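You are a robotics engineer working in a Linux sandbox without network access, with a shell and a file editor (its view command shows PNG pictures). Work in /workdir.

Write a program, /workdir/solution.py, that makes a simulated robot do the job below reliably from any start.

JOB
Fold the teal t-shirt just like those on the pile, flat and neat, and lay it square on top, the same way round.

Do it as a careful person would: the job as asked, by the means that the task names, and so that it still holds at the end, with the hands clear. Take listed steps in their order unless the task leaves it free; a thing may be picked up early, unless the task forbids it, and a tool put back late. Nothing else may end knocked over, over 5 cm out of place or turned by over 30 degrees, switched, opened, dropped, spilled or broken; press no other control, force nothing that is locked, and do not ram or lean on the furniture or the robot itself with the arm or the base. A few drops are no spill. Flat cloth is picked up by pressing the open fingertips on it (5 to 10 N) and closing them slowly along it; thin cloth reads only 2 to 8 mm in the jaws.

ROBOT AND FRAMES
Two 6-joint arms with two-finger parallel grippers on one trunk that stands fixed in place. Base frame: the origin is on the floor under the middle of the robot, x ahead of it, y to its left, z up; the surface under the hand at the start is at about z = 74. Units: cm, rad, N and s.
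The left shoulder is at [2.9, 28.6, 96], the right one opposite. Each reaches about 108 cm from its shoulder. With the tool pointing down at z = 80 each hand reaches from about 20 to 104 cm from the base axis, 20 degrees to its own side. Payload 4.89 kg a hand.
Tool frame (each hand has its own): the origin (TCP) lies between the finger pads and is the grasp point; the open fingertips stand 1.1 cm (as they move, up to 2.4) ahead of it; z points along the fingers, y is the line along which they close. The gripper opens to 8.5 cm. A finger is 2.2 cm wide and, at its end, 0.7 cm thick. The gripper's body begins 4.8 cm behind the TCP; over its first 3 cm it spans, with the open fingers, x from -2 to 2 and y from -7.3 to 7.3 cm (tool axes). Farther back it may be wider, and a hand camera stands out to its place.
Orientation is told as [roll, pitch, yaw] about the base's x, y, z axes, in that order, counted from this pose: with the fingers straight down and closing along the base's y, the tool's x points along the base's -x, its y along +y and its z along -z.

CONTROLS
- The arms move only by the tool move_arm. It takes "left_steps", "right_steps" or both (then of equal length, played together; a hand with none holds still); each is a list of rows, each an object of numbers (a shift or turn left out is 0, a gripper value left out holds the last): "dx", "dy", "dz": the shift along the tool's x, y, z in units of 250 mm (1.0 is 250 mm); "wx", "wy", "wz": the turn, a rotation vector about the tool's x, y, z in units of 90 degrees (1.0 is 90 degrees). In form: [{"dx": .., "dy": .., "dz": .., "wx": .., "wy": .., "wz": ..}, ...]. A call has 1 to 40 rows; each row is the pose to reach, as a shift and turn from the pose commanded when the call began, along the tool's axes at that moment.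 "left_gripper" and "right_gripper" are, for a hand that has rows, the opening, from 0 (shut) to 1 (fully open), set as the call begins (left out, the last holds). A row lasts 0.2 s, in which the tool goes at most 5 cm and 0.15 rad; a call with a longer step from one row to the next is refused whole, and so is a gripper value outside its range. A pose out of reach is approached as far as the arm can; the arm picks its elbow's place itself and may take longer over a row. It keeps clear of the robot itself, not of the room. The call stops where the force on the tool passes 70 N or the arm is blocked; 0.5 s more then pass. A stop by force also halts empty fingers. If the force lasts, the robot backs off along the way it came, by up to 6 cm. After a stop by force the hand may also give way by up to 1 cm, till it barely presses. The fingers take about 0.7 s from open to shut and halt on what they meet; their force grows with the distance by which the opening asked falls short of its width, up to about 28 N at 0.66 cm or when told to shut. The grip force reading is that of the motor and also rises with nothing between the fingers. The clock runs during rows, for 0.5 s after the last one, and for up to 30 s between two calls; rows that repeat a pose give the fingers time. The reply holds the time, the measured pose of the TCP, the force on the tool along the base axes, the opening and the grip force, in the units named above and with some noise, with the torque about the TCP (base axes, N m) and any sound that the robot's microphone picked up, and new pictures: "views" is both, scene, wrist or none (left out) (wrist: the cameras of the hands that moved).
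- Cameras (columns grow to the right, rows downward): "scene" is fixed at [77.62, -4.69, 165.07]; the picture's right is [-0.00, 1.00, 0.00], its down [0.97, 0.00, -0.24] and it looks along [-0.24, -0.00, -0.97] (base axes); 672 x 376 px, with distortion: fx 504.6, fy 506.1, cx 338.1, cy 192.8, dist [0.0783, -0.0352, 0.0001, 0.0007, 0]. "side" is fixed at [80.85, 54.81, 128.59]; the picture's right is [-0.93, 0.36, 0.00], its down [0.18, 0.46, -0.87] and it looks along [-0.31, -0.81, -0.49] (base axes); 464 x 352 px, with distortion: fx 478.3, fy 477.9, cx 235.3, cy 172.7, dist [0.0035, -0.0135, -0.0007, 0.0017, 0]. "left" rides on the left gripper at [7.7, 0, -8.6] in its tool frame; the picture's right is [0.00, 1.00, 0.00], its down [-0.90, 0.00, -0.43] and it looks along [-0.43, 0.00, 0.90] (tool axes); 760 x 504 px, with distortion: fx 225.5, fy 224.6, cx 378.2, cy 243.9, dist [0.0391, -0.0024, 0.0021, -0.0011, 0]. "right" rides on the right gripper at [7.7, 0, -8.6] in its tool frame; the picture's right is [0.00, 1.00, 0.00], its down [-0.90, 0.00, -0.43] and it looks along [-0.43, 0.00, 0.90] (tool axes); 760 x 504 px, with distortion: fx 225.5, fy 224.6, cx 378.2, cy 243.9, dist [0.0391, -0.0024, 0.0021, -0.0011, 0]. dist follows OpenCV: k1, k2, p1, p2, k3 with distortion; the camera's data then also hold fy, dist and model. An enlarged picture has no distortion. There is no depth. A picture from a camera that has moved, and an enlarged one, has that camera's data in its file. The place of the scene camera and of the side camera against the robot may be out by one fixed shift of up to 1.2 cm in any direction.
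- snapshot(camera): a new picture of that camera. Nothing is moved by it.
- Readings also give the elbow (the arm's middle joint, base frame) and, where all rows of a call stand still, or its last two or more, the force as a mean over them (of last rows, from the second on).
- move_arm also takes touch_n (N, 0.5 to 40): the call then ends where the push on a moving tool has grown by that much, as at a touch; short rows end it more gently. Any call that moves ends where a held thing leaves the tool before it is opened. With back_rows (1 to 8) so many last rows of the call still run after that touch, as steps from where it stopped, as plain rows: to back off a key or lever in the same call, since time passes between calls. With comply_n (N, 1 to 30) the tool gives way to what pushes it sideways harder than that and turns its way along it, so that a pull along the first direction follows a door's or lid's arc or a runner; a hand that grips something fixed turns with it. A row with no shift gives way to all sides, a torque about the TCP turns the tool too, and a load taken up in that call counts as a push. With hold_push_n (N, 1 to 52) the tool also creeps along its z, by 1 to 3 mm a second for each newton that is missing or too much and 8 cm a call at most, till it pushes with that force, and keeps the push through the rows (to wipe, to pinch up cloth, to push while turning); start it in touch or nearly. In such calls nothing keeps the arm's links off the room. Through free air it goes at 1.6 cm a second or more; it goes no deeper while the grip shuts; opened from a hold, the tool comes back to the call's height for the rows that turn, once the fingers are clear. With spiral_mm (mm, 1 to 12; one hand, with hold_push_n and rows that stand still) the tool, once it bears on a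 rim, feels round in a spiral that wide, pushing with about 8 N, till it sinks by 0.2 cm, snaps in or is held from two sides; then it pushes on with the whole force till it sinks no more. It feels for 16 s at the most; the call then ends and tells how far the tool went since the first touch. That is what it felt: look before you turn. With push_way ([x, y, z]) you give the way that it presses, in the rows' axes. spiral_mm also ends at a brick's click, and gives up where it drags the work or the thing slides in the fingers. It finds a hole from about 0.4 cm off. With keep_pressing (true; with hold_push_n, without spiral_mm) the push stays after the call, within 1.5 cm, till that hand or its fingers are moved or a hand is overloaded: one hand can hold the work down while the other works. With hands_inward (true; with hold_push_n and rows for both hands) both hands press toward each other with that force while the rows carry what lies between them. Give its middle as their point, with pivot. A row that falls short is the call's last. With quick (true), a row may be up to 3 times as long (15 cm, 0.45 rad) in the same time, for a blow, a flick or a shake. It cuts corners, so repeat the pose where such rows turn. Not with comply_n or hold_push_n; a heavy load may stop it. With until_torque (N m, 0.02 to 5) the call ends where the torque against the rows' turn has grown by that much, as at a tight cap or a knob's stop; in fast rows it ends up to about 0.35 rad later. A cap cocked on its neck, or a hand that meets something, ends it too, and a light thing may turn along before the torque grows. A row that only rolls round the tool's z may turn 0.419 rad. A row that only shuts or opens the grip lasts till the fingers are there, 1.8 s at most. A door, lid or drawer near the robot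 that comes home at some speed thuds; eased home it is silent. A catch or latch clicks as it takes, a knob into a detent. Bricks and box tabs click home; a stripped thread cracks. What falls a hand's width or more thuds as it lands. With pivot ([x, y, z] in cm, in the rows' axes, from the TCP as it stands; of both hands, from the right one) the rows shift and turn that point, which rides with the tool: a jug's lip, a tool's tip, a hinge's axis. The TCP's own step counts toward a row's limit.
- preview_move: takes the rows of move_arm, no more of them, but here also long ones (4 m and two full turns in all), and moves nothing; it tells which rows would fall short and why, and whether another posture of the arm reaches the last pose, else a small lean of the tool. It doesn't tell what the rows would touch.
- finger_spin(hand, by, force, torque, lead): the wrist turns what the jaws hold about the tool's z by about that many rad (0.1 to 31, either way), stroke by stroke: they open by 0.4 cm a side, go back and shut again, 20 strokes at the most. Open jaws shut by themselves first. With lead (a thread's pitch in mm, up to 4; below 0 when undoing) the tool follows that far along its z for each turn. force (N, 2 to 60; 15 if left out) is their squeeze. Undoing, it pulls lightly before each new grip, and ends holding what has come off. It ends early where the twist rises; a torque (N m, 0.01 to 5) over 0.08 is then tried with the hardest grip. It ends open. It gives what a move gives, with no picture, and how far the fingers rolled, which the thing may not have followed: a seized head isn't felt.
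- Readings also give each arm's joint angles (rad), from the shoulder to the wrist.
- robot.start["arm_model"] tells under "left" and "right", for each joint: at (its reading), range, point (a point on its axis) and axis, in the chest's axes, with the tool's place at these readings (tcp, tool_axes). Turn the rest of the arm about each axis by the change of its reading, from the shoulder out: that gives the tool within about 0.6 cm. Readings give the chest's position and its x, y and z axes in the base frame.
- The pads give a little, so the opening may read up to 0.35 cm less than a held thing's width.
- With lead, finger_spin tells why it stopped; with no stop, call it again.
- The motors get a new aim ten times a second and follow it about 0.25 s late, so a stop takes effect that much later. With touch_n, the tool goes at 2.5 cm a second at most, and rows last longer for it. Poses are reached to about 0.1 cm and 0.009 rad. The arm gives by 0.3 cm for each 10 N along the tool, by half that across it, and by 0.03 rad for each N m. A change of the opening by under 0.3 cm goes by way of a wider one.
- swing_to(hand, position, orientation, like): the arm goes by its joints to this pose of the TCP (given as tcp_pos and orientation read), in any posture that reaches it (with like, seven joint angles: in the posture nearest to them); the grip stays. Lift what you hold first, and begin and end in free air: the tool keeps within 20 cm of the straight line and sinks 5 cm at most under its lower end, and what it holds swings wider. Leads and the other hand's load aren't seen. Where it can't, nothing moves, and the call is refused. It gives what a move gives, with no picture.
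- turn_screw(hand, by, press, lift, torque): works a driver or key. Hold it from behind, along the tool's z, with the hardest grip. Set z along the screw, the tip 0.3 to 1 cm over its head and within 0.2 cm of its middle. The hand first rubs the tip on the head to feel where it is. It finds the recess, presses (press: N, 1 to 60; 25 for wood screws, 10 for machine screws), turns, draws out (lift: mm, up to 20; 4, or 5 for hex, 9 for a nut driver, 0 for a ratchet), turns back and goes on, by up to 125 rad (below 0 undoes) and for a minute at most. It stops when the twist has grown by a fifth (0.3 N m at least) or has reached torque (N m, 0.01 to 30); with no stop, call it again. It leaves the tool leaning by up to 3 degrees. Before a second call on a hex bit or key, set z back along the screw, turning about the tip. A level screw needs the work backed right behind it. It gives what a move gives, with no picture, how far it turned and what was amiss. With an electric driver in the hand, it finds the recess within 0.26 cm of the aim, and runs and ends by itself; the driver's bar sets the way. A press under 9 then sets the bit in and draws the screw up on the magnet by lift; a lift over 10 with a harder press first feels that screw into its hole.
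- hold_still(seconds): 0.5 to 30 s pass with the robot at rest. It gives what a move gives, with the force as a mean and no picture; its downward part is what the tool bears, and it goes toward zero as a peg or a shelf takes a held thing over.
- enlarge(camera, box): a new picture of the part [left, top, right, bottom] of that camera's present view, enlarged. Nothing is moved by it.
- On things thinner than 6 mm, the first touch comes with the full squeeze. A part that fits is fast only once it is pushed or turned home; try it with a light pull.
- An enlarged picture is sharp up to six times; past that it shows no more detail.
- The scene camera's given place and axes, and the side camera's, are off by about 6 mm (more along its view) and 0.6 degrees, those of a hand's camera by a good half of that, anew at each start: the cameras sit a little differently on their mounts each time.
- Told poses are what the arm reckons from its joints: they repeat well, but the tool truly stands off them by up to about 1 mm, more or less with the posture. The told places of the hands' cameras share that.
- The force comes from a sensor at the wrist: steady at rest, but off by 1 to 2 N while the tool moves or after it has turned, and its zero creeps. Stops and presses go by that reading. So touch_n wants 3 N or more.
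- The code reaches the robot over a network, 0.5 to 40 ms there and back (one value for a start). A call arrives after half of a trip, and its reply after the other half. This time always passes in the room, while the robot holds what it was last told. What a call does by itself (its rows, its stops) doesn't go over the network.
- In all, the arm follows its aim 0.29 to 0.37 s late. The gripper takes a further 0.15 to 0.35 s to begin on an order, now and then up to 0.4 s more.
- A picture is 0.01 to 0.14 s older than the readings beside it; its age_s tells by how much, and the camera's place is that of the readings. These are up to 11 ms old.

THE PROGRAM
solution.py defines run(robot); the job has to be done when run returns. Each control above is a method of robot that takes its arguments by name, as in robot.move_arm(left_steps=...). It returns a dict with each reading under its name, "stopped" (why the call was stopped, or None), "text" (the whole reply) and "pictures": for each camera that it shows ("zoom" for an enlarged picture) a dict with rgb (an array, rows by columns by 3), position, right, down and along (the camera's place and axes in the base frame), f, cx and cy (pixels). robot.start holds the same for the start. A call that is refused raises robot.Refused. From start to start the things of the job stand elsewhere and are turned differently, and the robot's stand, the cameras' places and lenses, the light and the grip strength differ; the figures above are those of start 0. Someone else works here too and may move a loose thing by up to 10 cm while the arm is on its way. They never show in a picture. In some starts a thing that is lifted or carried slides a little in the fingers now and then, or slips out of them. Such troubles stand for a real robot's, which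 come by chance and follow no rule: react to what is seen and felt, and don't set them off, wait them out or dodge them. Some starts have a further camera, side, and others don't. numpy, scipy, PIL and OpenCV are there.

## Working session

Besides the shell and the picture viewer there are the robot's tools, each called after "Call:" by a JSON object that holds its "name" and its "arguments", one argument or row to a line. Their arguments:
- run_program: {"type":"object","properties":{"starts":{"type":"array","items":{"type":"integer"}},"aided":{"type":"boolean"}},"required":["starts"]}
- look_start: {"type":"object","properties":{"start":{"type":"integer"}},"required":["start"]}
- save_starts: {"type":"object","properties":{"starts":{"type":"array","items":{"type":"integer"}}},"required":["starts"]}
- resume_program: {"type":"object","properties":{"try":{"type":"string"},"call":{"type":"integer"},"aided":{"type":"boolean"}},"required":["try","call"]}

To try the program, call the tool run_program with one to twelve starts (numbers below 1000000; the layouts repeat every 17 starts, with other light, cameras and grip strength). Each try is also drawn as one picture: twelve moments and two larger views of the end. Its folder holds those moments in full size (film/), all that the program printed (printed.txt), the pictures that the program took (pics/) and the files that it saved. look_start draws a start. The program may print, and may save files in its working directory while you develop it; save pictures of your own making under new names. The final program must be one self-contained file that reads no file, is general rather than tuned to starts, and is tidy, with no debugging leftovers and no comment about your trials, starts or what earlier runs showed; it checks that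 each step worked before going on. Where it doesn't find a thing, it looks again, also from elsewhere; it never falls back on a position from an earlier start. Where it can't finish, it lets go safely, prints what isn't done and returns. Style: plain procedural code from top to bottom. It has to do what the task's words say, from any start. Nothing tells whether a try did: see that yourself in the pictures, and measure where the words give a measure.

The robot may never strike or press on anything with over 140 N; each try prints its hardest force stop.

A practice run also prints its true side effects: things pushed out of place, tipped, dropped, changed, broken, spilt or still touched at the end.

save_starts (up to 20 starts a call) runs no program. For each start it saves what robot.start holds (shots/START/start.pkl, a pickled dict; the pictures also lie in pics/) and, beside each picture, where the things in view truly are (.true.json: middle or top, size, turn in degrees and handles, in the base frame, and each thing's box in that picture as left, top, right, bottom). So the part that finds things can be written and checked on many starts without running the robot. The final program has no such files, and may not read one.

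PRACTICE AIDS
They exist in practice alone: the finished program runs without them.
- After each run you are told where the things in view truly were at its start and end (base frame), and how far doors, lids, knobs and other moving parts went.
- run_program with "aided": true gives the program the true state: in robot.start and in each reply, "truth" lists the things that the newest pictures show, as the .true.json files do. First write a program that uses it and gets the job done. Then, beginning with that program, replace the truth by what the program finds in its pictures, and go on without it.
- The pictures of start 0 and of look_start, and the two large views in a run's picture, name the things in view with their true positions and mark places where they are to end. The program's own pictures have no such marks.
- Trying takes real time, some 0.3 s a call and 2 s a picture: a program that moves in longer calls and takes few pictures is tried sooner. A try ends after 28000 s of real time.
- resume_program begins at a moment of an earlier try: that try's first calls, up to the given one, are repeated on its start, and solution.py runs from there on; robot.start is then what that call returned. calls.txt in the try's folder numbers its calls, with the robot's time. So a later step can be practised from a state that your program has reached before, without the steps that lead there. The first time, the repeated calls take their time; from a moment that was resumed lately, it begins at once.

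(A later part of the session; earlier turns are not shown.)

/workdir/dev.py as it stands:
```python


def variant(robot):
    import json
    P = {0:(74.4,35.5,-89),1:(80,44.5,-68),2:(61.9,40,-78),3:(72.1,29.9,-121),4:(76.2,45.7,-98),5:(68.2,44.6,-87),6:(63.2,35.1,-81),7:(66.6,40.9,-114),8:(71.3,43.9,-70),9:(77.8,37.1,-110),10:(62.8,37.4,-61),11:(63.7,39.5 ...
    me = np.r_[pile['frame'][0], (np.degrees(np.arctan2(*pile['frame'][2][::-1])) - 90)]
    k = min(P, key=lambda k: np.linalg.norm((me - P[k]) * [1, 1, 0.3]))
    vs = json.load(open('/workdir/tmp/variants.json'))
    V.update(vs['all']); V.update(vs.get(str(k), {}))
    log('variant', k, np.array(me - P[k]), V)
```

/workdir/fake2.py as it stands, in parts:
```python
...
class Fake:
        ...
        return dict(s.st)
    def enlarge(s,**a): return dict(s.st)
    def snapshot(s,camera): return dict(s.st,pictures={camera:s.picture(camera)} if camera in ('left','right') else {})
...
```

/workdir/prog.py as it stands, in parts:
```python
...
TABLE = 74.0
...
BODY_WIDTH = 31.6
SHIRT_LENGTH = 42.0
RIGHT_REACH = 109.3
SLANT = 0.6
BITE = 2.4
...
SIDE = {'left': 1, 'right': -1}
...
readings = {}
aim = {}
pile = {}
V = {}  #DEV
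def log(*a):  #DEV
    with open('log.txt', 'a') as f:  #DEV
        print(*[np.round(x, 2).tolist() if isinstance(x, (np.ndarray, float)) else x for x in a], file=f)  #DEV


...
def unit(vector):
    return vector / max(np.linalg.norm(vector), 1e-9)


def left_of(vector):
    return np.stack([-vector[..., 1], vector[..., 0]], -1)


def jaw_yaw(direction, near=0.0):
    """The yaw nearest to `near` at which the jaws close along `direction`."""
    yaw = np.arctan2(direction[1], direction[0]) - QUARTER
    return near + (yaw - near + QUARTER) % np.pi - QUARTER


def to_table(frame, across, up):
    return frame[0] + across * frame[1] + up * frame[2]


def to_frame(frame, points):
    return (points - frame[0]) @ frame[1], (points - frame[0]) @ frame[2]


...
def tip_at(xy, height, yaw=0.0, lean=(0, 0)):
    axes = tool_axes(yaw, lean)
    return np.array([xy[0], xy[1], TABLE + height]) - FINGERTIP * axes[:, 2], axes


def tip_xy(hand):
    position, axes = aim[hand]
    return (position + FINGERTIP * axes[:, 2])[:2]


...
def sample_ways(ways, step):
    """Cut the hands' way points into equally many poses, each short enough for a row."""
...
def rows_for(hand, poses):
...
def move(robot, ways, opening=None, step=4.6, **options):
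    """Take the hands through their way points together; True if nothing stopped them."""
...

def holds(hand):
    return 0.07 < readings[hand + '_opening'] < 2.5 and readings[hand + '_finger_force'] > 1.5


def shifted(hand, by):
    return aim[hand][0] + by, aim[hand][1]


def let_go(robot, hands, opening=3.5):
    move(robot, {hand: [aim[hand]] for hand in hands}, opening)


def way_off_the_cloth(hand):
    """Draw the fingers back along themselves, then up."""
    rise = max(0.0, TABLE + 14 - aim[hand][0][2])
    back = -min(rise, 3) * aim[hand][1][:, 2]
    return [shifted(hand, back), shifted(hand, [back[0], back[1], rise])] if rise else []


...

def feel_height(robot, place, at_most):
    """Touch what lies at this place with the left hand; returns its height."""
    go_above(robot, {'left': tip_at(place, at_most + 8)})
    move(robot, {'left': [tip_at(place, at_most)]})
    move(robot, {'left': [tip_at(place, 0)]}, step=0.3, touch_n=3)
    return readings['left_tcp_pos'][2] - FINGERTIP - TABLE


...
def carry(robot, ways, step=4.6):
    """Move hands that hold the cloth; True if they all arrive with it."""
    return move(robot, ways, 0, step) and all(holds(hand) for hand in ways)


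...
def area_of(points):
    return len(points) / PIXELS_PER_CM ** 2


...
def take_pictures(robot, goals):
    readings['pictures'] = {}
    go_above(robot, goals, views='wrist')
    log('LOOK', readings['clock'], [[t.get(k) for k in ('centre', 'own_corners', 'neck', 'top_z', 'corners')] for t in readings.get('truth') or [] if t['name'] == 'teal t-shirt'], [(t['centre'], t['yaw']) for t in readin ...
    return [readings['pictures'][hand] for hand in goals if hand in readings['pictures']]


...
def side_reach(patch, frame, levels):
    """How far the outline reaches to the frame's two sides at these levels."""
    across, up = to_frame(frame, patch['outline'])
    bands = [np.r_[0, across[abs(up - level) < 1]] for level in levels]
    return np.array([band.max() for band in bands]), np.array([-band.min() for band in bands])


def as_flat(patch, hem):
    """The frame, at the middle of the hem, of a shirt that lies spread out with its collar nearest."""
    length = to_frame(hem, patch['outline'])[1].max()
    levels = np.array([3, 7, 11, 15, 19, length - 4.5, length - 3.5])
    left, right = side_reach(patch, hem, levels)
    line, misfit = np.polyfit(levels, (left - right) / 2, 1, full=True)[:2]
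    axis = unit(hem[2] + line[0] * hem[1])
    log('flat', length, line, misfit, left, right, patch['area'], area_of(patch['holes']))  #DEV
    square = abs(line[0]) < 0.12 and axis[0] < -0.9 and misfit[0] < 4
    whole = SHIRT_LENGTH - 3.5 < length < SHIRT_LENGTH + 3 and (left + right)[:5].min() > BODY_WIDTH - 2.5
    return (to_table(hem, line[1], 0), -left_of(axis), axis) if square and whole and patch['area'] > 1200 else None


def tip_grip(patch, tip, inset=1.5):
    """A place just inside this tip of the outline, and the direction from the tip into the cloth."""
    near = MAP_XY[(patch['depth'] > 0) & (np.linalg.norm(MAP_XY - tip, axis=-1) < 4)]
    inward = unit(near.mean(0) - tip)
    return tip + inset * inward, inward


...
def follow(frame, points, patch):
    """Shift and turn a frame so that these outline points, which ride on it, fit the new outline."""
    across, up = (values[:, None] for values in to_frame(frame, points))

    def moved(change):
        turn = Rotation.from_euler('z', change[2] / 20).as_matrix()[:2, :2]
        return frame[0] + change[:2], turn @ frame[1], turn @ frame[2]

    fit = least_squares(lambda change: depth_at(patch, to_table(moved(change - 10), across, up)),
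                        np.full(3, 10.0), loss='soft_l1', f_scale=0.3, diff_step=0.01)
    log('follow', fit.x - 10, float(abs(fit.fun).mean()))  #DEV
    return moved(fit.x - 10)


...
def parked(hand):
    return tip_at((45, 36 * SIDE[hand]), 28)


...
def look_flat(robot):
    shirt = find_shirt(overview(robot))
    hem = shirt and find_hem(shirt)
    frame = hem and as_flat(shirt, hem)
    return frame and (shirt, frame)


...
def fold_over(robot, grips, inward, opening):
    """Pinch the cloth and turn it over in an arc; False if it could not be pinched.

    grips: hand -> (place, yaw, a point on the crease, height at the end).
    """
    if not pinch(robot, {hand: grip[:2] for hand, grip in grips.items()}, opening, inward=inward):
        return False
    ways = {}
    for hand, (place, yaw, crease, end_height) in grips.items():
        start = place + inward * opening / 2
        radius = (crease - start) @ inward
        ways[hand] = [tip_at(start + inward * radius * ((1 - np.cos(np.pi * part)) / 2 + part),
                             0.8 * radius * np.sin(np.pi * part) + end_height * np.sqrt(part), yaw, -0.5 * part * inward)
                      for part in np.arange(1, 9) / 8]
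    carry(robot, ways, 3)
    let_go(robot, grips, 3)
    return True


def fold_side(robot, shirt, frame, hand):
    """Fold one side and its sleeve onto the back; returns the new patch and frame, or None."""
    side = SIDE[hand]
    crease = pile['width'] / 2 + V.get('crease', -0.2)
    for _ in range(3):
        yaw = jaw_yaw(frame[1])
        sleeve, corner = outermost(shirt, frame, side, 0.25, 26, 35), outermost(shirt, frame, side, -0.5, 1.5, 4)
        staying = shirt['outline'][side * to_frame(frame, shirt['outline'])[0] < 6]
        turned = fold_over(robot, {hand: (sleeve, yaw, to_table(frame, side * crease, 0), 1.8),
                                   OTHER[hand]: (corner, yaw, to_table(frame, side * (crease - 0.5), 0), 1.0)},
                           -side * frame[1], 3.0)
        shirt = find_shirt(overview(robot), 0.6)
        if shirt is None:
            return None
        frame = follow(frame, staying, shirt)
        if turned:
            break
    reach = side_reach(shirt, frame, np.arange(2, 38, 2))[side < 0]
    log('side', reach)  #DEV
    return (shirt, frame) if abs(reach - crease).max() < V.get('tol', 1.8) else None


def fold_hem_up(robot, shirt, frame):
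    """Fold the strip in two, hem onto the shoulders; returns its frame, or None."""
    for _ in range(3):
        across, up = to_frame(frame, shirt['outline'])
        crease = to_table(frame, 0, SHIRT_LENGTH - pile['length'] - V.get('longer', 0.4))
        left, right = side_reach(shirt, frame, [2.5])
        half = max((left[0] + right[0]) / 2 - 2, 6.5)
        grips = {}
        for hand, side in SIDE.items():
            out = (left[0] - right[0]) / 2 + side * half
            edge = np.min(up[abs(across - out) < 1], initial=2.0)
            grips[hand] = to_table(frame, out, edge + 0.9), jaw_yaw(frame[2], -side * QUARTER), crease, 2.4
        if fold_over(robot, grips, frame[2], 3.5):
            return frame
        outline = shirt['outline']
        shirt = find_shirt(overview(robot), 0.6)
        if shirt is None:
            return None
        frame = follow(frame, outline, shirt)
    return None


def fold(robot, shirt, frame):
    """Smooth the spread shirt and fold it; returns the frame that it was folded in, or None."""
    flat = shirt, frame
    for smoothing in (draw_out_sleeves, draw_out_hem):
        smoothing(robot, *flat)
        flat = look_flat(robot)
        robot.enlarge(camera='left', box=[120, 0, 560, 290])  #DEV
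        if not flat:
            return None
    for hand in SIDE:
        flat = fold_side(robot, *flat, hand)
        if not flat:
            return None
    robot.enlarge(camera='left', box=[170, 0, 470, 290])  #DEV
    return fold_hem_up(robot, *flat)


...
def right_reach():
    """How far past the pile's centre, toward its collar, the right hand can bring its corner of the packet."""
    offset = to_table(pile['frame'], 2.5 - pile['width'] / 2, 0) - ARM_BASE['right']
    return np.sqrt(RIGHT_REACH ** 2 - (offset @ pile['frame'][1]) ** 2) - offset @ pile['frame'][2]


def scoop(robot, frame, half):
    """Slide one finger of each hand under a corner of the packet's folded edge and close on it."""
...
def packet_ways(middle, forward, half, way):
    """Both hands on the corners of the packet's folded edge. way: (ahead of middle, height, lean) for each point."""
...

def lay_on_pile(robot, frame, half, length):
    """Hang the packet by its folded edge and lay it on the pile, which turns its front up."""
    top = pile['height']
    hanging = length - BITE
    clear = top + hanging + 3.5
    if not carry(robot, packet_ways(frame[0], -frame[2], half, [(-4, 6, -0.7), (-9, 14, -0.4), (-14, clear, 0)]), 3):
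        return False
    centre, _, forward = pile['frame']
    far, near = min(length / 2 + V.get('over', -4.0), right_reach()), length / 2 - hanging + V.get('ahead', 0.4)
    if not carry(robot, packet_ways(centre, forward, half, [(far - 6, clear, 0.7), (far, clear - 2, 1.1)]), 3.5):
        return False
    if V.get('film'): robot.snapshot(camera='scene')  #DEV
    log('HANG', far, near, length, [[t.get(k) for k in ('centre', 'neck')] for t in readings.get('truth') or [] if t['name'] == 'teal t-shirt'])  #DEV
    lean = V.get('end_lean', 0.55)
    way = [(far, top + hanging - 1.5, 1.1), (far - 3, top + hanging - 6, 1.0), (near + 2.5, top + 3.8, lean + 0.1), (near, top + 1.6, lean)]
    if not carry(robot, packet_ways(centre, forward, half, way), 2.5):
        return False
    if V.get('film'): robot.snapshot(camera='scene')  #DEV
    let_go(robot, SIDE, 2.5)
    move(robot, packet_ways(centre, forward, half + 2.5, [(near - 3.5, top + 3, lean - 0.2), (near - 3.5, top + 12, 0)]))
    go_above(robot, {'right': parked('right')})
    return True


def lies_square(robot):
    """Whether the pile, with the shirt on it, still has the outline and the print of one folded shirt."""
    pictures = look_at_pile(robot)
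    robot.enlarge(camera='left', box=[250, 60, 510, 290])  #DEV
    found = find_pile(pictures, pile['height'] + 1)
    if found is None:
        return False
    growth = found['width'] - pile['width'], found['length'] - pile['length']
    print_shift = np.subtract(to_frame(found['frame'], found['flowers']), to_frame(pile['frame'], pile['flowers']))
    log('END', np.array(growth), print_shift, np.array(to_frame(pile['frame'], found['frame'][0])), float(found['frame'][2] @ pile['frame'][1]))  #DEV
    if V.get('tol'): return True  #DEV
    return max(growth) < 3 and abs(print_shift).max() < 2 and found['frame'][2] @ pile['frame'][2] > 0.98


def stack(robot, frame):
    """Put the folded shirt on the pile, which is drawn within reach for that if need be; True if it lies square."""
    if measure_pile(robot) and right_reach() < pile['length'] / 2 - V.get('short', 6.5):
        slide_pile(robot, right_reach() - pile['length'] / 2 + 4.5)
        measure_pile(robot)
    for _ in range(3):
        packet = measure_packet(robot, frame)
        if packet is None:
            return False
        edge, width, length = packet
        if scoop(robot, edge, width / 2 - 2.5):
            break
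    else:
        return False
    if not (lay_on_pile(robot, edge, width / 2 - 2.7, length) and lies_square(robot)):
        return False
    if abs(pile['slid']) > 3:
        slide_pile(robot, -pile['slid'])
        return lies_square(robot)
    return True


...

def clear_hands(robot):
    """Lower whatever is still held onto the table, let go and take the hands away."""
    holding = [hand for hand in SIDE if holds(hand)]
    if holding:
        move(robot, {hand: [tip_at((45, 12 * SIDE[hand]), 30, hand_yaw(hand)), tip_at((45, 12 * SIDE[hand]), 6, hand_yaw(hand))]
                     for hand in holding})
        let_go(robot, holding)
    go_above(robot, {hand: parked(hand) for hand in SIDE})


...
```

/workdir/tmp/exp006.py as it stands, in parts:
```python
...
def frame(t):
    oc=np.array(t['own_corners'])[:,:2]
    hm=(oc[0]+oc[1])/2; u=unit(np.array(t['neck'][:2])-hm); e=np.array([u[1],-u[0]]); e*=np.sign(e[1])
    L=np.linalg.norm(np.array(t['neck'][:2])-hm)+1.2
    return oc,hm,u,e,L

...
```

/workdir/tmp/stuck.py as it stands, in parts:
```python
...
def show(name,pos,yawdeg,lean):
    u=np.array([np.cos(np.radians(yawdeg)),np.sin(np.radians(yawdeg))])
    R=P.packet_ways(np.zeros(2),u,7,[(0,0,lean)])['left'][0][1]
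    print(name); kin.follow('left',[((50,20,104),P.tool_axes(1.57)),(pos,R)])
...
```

```bash
cd /workdir; python3 - <<'EOF'
s=open('prog.py').read()
def sub(a,b):
    global s
    assert s.count(a)==1,(s.count(a),a)
    s=s.replace(a,b)
def cut(start,end,new):
    global s
    i=s.index(start); j=s.index(end,i) if end else len(s)
    s=s[:i]+new+s[j:]
cut("def way_off_the_cloth(","def feel_height(",'''def way_off_the_cloth(hand, aside=0.0):
    """Draw the fingers back along themselves, then up and, if asked, to the hand's own side."""
    rise = max(0.0, TABLE + 14 - aim[hand][0][2])
    back = -min(rise, 3) * aim[hand][1][:, 2]
    return [shifted(hand, back), shifted(hand, [back[0], back[1] + SIDE[hand] * aside, rise])] if rise else []


def go_above(robot, goals, **options):
    """Take empty hands to poses in free air. Crossed hands part first; one that is hemmed in backs out."""
    aside = max(0.0, 9 - (tip_xy('left')[1] - tip_xy('right')[1]) / 2) if len(goals) == 2 else 0.0
    move(robot, {hand: way_off_the_cloth(hand, aside) + [goal] for hand, goal in goals.items()}, 3.5, **options)
    hemmed_in = [hand for hand, goal in goals.items() if np.linalg.norm(aim[hand][0] - goal[0]) > 3]
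    for hand in hemmed_in:
        move(robot, {hand: [shifted(hand, [5, 5 * SIDE[hand], 8])]})
    if hemmed_in:
        move(robot, {hand: [goal] for hand, goal in goals.items()}, **options)


''')
cut("def as_flat(","def tip_grip(",'''def find_collar(patch, hem):
    """The middle between the collar's two points, or None if they don't show."""
    across, up = to_frame(hem, patch['outline'])
    left, right = (patch['outline'][np.argmax(up + 0.3 * abs(across) - 99 * (side * across < 0))] for side in (1, -1))
    log('collar', np.array(to_frame(hem, left)), np.array(to_frame(hem, right)))  #DEV
    return (left + right) / 2 if abs(np.linalg.norm(left - right) - COLLAR_WIDTH) < 1.5 else None


def as_flat(patch, hem):
    """The frame, at the middle of the hem, of a shirt that lies spread out with its collar nearest."""
    length = to_frame(hem, patch['outline'])[1].max()
    levels = np.arange(3, 20, 4)
    left, right = side_reach(patch, hem, levels)
    slant, middle = np.polyfit(levels, (left - right) / 2, 1)
    origin, collar = to_table(hem, middle, 0), find_collar(patch, hem)
    axis = unit(hem[2] + slant * hem[1] if collar is None else collar - origin)
    shoulders = np.ravel(side_reach(patch, hem, [length - 5]))
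    log('flat', length, float(slant), float(axis @ hem[1]), left, right, shoulders, patch['area'], area_of(patch['holes']))  #DEV
    square = abs(axis @ hem[1]) < 0.12 and axis[0] < -0.9 and shoulders.min() > 10
    whole = SHIRT_LENGTH - 3.5 < length < SHIRT_LENGTH + 3 and (left + right).min() > BODY_WIDTH - 2.5
    return (origin, -left_of(axis), axis) if square and whole and patch['area'] > 1200 else None


''')
sub("SHIRT_LENGTH = 42.0\n","SHIRT_LENGTH = 42.0\nCOLLAR_WIDTH = 10.8\n")
sub('''    """Shift and turn a frame so that these outline points, which ride on it, fit the new outline."""''','''    """The frame, shifted and turned if these outline points, which ride on it, no longer fit the outline."""''')
sub('''    return moved(fit.x - 10)''','''    return moved(fit.x - 10) if np.linalg.norm(fit.x - 10) > 1 else frame''')
sub('''    let_go(robot, grips, 3)
    return True''','''    let_go(robot, grips, 3)
    if V.get('wipe'):  #DEV
        move(robot, {hand: [shifted(hand, np.r_[V['wipe'] * inward, 0.2])] for hand in grips}, step=1.5)  #DEV
    return True''')
sub("V.get('crease', -0.2)","V.get('crease', 0.1)")
sub("to_table(frame, side * (crease - 0.5), 0), 1.0)}","to_table(frame, side * (crease - 0.25 + 0.25 * side), 0), 1.0)}")
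sub("V.get('longer', 0.4)","V.get('longer', 0.8)")
sub("edge + 0.9), jaw_yaw","edge + V.get('cross_in', 0.9)), jaw_yaw")
sub("frame[2], 3.5):","frame[2], V.get('cross_op', 3.5)):")
cut("    for smoothing in (draw_out_sleeves","    for hand in SIDE:\n        flat = fold_side",'''    for _ in range(2):
        for smoothing in (draw_out_sleeves, draw_out_hem):
            smoothing(robot, *flat)
            flat = look_flat(robot)
            robot.enlarge(camera='left', box=[120, 0, 560, 290])  #DEV
            if not flat:
                return None
        if find_collar(*flat) is not None:
            break
''')
cut("def lay_on_pile(","def lies_square(",'''def lay_on_pile(robot, frame, half, length):
    """Hang the packet by its folded edge and lay it on the pile, which turns its front up.

    The collar comes down a little too far out, so that the last pull draws all layers straight.
    """
    top = pile['height']
    hanging = length - BITE
    clear = top + hanging + 3.5
    if not carry(robot, packet_ways(frame[0], -frame[2], half, [(-4, 6, -0.7), (-9, 14, -0.4), (-14, clear, 0)]), 3):
        return False
    centre, _, forward = pile['frame']
    far, near = min(length / 2 + V.get('over', -1.5), right_reach()), length / 2 - hanging + V.get('ahead', 0.4)
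    if not carry(robot, packet_ways(centre, forward, half, [(far - 6, clear, 0.7), (far, clear - 2, 1.1)]), 3.5):
        return False
    log('HANG', far, near, length, [[t.get(k) for k in ('centre', 'neck')] for t in readings.get('truth') or [] if t['name'] == 'teal t-shirt'])  #DEV
    for lean in (V.get('end_lean', 0.8), 0.65, 0.5, 0.35):
        laying = packet_ways(centre, forward, half, [(far, top + hanging - 1.5, 1.1), (far - 4, top + hanging - 6, 1.05),
                                                     (near + 2.5, top + 3.6, lean + 0.1), (near, top + V.get('end_h', 1.5), lean)])
        leaving = packet_ways(centre, forward, half + 2, [(near - 5, top + 1.9, lean - 0.1), (near - 5, top + 10, 0.2)])
        if within_reach(robot, 'left', laying['left'] + leaving['left']):
            break
    log('LEAN', lean)  #DEV
    if not carry(robot, laying, 2.5):
        return False
    let_go(robot, SIDE, 2.5)
    move(robot, leaving)
    go_above(robot, {'right': parked('right')})
    return True


''')
sub('''def holds(hand):''','''def within_reach(robot, hand, way):
    reply = robot.preview_move(**{hand + '_steps': rows_for(hand, sample_ways({hand: way}, 4.6)[hand])})
    log('PREVIEW', {k: v for k, v in reply.items() if k != 'truth' and k != 'pictures'})  #DEV
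    return 'short by' not in reply['text']


def holds(hand):''')
sub("right_reach() < pile['length'] / 2 - V.get('short', 6.5):","right_reach() < pile['length'] / 2 - 3:")
sub("right_reach() - pile['length'] / 2 + 4.5)","right_reach() - pile['length'] / 2 + 1.5)")
sub("abs(pile['slid']) > 3:","abs(pile['slid']) > 2.5:")
sub("if scoop(robot, edge, width / 2 - 2.5):","if scoop(robot, edge, width / 2 - V.get('corner_in', 2.5)):")
sub("width / 2 - 2.7, length)","width / 2 - V.get('corner_in', 2.5) + V.get('taut', -0.2), length)")
sub('''    clear_hands(robot)
    print(''','''    after(robot)  #DEV
    clear_hands(robot)
    print(''')
open('prog.py','w').write(s)

s=open('dev.py').read()
s+='''

def side_view(robot):
    c, across, up = pile['frame']
    yaw = np.arctan2(across[1], across[0])
    go_above(robot, {'left': parked('left')})
    take_pictures(robot, {'right': tip_at(c - 19 * across, 16, yaw, 1.0 * across)})
    robot.enlarge(camera='right', box=[240, 60, 520, 250])


def after(robot):
    if 'frame' not in pile or any(holds(h) for h in SIDE): return
    if V.get('side', 1): side_view(robot)
    if V.get('pat'):
        go_above(robot, {'right': parked('right')})
        c, across, up = pile['frame']; yaw = jaw_yaw(across); top = pile['height']
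        go_above(robot, {'left': tip_at(c - 9 * up, top + 10, yaw)})
        for u in (-9, -4, 1):
            move(robot, {'left': [tip_at(c + u * up, top + 5, yaw)]}, 7)
            move(robot, {'left': [tip_at(c + u * up, top, yaw)]}, step=0.5, touch_n=8)
            move(robot, {'left': [tip_at(c + u * up, top + 5, yaw)]})
        lies_square(robot)
        side_view(robot)
'''
open('dev.py','w').write(s)

s=open('exp.py').read()
a=s.index("    far, near"); b=s.index("    go_above(robot, {'right': parked")
s=s[:a]+'''    if right_reach() < pile['length'] / 2 - 3:
        pile['frame'] = (to_table(pile['frame'], 0, right_reach() - pile['length'] / 2 + 1.5),) + tuple(pile['frame'][1:])
    for h in SIDE: readings[h + '_opening'] = 0.5
    global holds
    holds = lambda hand: True
    lay_on_pile(robot, frame, half, length)
'''+s[b:]
open('exp.py','w').write(s)

s=open('fake2.py').read()
s=s.replace("    def enlarge(","    def preview_move(s,**a):\n        assert all(len(v)<=40 for v in a.values()); return dict(text='')\n    def enlarge(")
open('fake2.py','w').write(s)
EOF
echo '{"all":{"tol":6,"attempts":1,"pat":1}}' > tmp/variants.json
cat prog.py dev.py > solution.py; python3 fake2.py 0,1,10,14;  cat prog.py dev.py exp.py > solution.py; python3 fake2.py 0,1
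```

```text
Done: the shirt lies folded on the pile.
0 88 calls
call 82 stage 10 left short by 3.9 [ 94.  49. 111.] [-0.24  1.09  0.03  1.21  1.56 -0.24]
call 83 stage 10 left short by 0.9 [ 45.  36. 104.] [-0.19 -0.27  2.05  1.79  1.57 -0.19]
call 84 stage 10 right short by 17.8 [99. 30. 91.] [ 0.34  1.52  0.03  1.98  0.6  -1.23]
call 85 stage 10 right short by 13.4 [ 45. -36. 104.] [-0.19 -0.27  2.05  1.79  1.57 -0.19]
call 96 stage 10 left short by 3.9 [ 94.  49. 111.] [-0.24  1.09  0.03  1.21  1.56 -0.24]
call 97 stage 10 left short by 0.9 [ 45.  36. 104.] [-0.19 -0.27  2.05  1.79  1.57 -0.19]
call 98 stage 10 right short by 17.8 [99. 30. 91.] [ 0.34  1.52  0.03  1.98  0.6  -1.23]
call 99 stage 10 right short by 13.4 [ 45. -36. 104.] [-0.19 -0.27  2.05  1.79  1.57 -0.19]
Not done: the shirt does not lie neatly folded on the pile.
1 99 calls
call 69 stage 10 left short by 2.1 [46. 40. 90.] [-0.7  -0.23  2.6   2.44  0.95  1.34]
Done: the shirt lies folded on the pile.
10 88 calls
Done: the shirt lies folded on the pile.
14 88 calls
0 15 calls
1 15 calls
```

Call:
{"name": "run_program", "arguments": {
  "starts": [18,19,27,28,31,33],
  "aided": true
}}

```text
start 18: the program ran to its end; ended at 42 s after 16 calls; force stops 0; side effects: none; picture: runs/024_start18/film.png
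truly, at the start (base frame, cm): teal t-shirt middle [69.3, 5.8, 76.2], its own corners (two of the hem, then the upper outer ends) [[74.4, 6.5, 74.5], [72.6, 5.6, 74.2], [65.5, 11.5, 74.1], [77.7, -2.0, 74.1]], the middle of its top edge [64.5, 1.4, 74.2], 23% lying open; folded teal t-shirt middle [80.0, 44.5, 77.1], turned -68.0 degrees; folded teal t-shirt middle [80.8, 45.3, 75.0], turned -71.0 degrees; shirt basket middle [72.2, -39.6, 77.0], turned -80.0 degrees
truly, at the end (base frame, cm): teal t-shirt middle [69.3, 5.8, 76.2], its own corners (two of the hem, then the upper outer ends) [[74.4, 6.5, 74.5], [72.6, 5.6, 74.2], [65.5, 11.5, 74.1], [77.7, -2.0, 74.1]], the middle of its top edge [64.5, 1.4, 74.2], 23% lying open; folded teal t-shirt middle [80.0, 44.5, 77.1], turned -68.0 degrees; folded teal t-shirt middle [80.8, 45.3, 75.0], turned -71.0 degrees; shirt basket middle [72.2, -39.6, 77.0], turned -80.0 degrees

start 19: the program ran to its end; ended at 43 s after 16 calls; force stops 0; side effects: none; picture: runs/024_start19/film.png
truly, at the start (base frame, cm): teal t-shirt middle [69.3, 0.8, 76.2], its own corners (two of the hem, then the upper outer ends) [[74.4, 1.5, 74.5], [72.6, 0.6, 74.2], [65.5, 6.5, 74.1], [77.7, -7.0, 74.1]], the middle of its top edge [64.5, -3.6, 74.2], 23% lying open; folded teal t-shirt middle [61.9, 40.0, 77.1], turned -78.0 degrees; folded teal t-shirt middle [63.0, 41.2, 75.0], turned -81.0 degrees; shirt basket middle [74.1, -41.8, 77.0], turned -86.0 degrees
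truly, at the end (base frame, cm): teal t-shirt middle [69.3, 0.8, 76.2], its own corners (two of the hem, then the upper outer ends) [[74.4, 1.5, 74.5], [72.6, 0.6, 74.2], [65.5, 6.5, 74.1], [77.7, -7.0, 74.1]], the middle of its top edge [64.5, -3.6, 74.2], 23% lying open; folded teal t-shirt middle [61.8, 40.0, 77.1], turned -78.0 degrees; folded teal t-shirt middle [62.9, 41.2, 75.0], turned -81.0 degrees; shirt basket middle [74.1, -41.8, 77.0], turned -86.0 degrees

start 27: the program ran to its end; ended at 40 s after 19 calls; force stops 0; side effects: none; picture: runs/024_start27/film.png
truly, at the start (base frame, cm): teal t-shirt middle [69.3, 5.8, 76.2], its own corners (two of the hem, then the upper outer ends) [[74.4, 6.5, 74.5], [72.6, 5.6, 74.2], [65.5, 11.5, 74.1], [77.7, -2.0, 74.1]], the middle of its top edge [64.5, 1.4, 74.2], 23% lying open; shirt basket middle [71.9, -41.5, 77.0], turned -106.0 degrees; folded teal t-shirt middle [62.8, 37.4, 77.1], turned -61.0 degrees; folded teal t-shirt middle [63.4, 37.8, 75.0], turned -64.0 degrees
truly, at the end (base frame, cm): teal t-shirt middle [69.3, 5.8, 76.2], its own corners (two of the hem, then the upper outer ends) [[74.4, 6.5, 74.5], [72.6, 5.6, 74.2], [65.5, 11.5, 74.1], [77.7, -2.0, 74.1]], the middle of its top edge [64.5, 1.4, 74.2], 23% lying open; folded teal t-shirt middle [62.8, 37.4, 77.1], turned -61.0 degrees; folded teal t-shirt middle [63.4, 37.8, 75.0], turned -64.0 degrees; shirt basket middle [71.9, -41.5, 77.0], turned -106.0 degrees

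start 28: the program ran to its end; ended at 42 s after 18 calls; force stops 0; side effects: none; picture: runs/024_start28/film.png
truly, at the start (base frame, cm): teal t-shirt middle [69.3, 5.8, 76.2], its own corners (two of the hem, then the upper outer ends) [[74.4, 6.5, 74.5], [72.6, 5.6, 74.2], [65.5, 11.5, 74.1], [77.7, -2.0, 74.1]], the middle of its top edge [64.5, 1.4, 74.2], 23% lying open; folded teal t-shirt middle [63.7, 39.5, 77.1], turned -67.0 degrees; folded teal t-shirt middle [64.5, 40.2, 75.0], turned -69.0 degrees; shirt basket middle [76.3, -37.9, 77.0], turned -100.0 degrees
truly, at the end (base frame, cm): teal t-shirt middle [69.3, 5.8, 76.2], its own corners (two of the hem, then the upper outer ends) [[74.4, 6.5, 74.5], [72.6, 5.6, 74.2], [65.5, 11.5, 74.1], [77.7, -2.0, 74.1]], the middle of its top edge [64.5, 1.4, 74.2], 23% lying open; folded teal t-shirt middle [63.7, 39.5, 77.1], turned -67.0 degrees; folded teal t-shirt middle [64.5, 40.2, 75.0], turned -69.0 degrees; shirt basket middle [76.3, -37.9, 77.0], turned -100.0 degrees

start 31: the program ran to its end; ended at 41 s after 16 calls; force stops 0; side effects: none; picture: runs/024_start31/film.png
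truly, at the start (base frame, cm): teal t-shirt middle [69.3, 5.8, 76.2], its own corners (two of the hem, then the upper outer ends) [[74.4, 6.5, 74.5], [72.6, 5.6, 74.2], [65.5, 11.5, 74.1], [77.7, -2.0, 74.1]], the middle of its top edge [64.5, 1.4, 74.2], 23% lying open; folded teal t-shirt middle [57.2, 50.2, 77.1], turned -90.0 degrees; folded teal t-shirt middle [58.2, 50.5, 75.0], turned -93.0 degrees; shirt basket middle [78.7, -45.0, 77.0], turned -90.0 degrees
truly, at the end (base frame, cm): teal t-shirt middle [69.3, 5.8, 76.2], its own corners (two of the hem, then the upper outer ends) [[74.4, 6.5, 74.5], [72.6, 5.6, 74.2], [65.5, 11.5, 74.1], [77.7, -2.0, 74.1]], the middle of its top edge [64.5, 1.4, 74.2], 23% lying open; folded teal t-shirt middle [57.3, 50.1, 77.1], turned -91.0 degrees; folded teal t-shirt middle [58.3, 50.5, 75.0], turned -93.0 degrees

start 33: the program ran to its end; ended at 41 s after 16 calls; force stops 0; side effects: none; picture: runs/024_start33/film.png
truly, at the start (base frame, cm): teal t-shirt middle [69.3, 5.8, 76.2], its own corners (two of the hem, then the upper outer ends) [[74.4, 6.5, 74.5], [72.6, 5.6, 74.2], [65.5, 11.5, 74.1], [77.7, -2.0, 74.1]], the middle of its top edge [64.5, 1.4, 74.2], 23% lying open; shirt basket middle [72.7, -38.3, 77.0], turned -72.0 degrees; folded teal t-shirt middle [71.9, 44.5, 77.1], turned -67.0 degrees; folded teal t-shirt middle [72.6, 45.2, 75.0], turned -69.0 degrees
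truly, at the end (base frame, cm): teal t-shirt middle [69.3, 5.8, 76.2], its own corners (two of the hem, then the upper outer ends) [[74.4, 6.5, 74.5], [72.6, 5.6, 74.2], [65.5, 11.5, 74.1], [77.7, -2.0, 74.1]], the middle of its top edge [64.5, 1.4, 74.2], 23% lying open; folded teal t-shirt middle [71.9, 44.5, 77.1], turned -67.0 degrees; folded teal t-shirt middle [72.6, 45.2, 75.0], turned -69.0 degrees; shirt basket middle [72.7, -38.3, 77.0], turned -72.0 degrees
```

```bash
cd /workdir; for d in runs/024_*; do echo == $d; grep -E "^variant|^HANG|^LEAN|reach|PREVIEW|blocked" $d/log.txt | cut -c1-600; done
```

```text
== runs/024_start18
variant 1 [-0.28, -0.45, -0.04] {'tol': 6, 'attempts': 1, 'pat': 1}
HANG 9.41 -8.5 22.6 [[[69.3, 5.8, 76.2], [64.5, 1.4, 74.2]]]
PREVIEW {'stopped': None, 'text': 'every row is in reach', 'every row is in reach': ''}
LEAN 0.8
== runs/024_start19
variant 2 [0.15, -0.06, 0.03] {'tol': 6, 'attempts': 1, 'pat': 1}
HANG 9.8 -8.5 22.6 [[[69.3, 0.8, 76.2], [64.5, -3.6, 74.2]]]
PREVIEW {'stopped': None, 'text': 'every row is in reach', 'every row is in reach': ''}
LEAN 0.8
== runs/024_start27
variant 10 [-0.36, -0.08, -1.19] {'tol': 6, 'attempts': 1, 'pat': 1}
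HANG 9.8 -8.5 22.6 [[[69.3, 5.8, 76.2], [64.5, 1.4, 74.2]]]
PREVIEW {'stopped': None, 'text': "left hand would fall short: row 8, 9, 10, 11, 12, 13, 14 (row 8: the arm would meet the robot's body; short by 2.8 cm and 0.087 rad; another posture of the arm reaches the last pose)", 'left hand would fall short': "row 8, 9, 10, 11, 12, 13, 14 (row 8: the arm would meet the robot's body; short by 2.8 cm and 0.087 rad; another posture of the arm reaches the last pose)"}
PREVIEW {'stopped': None, 'text': "left hand would fall short: row 9, 10, 11, 12, 13 (row 9: the arm would meet the robot's body; short by 1.7 cm and 0.035 rad; another posture of the arm reaches the last pose)", 'left hand would fall short': "row 9, 10, 11, 12, 13 (row 9: the arm would meet the robot's body; short by 1.7 cm and 0.035 rad; another posture of the arm reaches the last pose)"}
PREVIEW {'stopped': None, 'text': "left hand would fall short: row 10 (row 10: the arm would meet the robot's body; short by 2.5 cm and 0.052 rad; another posture of the arm reaches the last pose)", 'left hand would fall short': "row 10 (row 10: the arm would meet the robot's body; short by 2.5 cm and 0.052 rad; another posture of the arm reaches the last pose)"}
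PREVIEW {'stopped': None, 'text': 'every row is in reach', 'every row is in reach': ''}
LEAN 0.35
== runs/024_start28
variant 11 [-0.16, 0.17, 0.42] {'tol': 6, 'attempts': 1, 'pat': 1}
HANG 9.8 -8.5 22.6 [[[69.3, 5.8, 76.2], [64.5, 1.4, 74.2]]]
PREVIEW {'stopped': None, 'text': "left hand would fall short: row 9, 10, 11, 12, 13, 14 (row 9: the arm would meet the robot's body; short by 1.1 cm and 0.017 rad; another posture of the arm reaches the last pose)", 'left hand would fall short': "row 9, 10, 11, 12, 13, 14 (row 9: the arm would meet the robot's body; short by 1.1 cm and 0.017 rad; another posture of the arm reaches the last pose)"}
PREVIEW {'stopped': None, 'text': "left hand would fall short: row 10 (row 10: the arm would meet the robot's body; short by 2.3 cm and 0.052 rad; another posture of the arm reaches the last pose)", 'left hand would fall short': "row 10 (row 10: the arm would meet the robot's body; short by 2.3 cm and 0.052 rad; another posture of the arm reaches the last pose)"}
PREVIEW {'stopped': None, 'text': 'every row is in reach', 'every row is in reach': ''}
LEAN 0.5
== runs/024_start31
variant 14 [-0.7, 0.67, 0.0] {'tol': 6, 'attempts': 1, 'pat': 1}
HANG 9.8 -8.5 22.6 [[[69.3, 5.8, 76.2], [64.5, 1.4, 74.2]]]
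PREVIEW {'stopped': None, 'text': 'every row is in reach', 'every row is in reach': ''}
LEAN 0.8
== runs/024_start33
variant 16 [-0.6, 0.3, 0.39] {'tol': 6, 'attempts': 1, 'pat': 1}
HANG 9.43 -8.5 22.6 [[[69.3, 5.8, 76.2], [64.5, 1.4, 74.2]]]
PREVIEW {'stopped': None, 'text': 'every row is in reach', 'every row is in reach': ''}
LEAN 0.8
```

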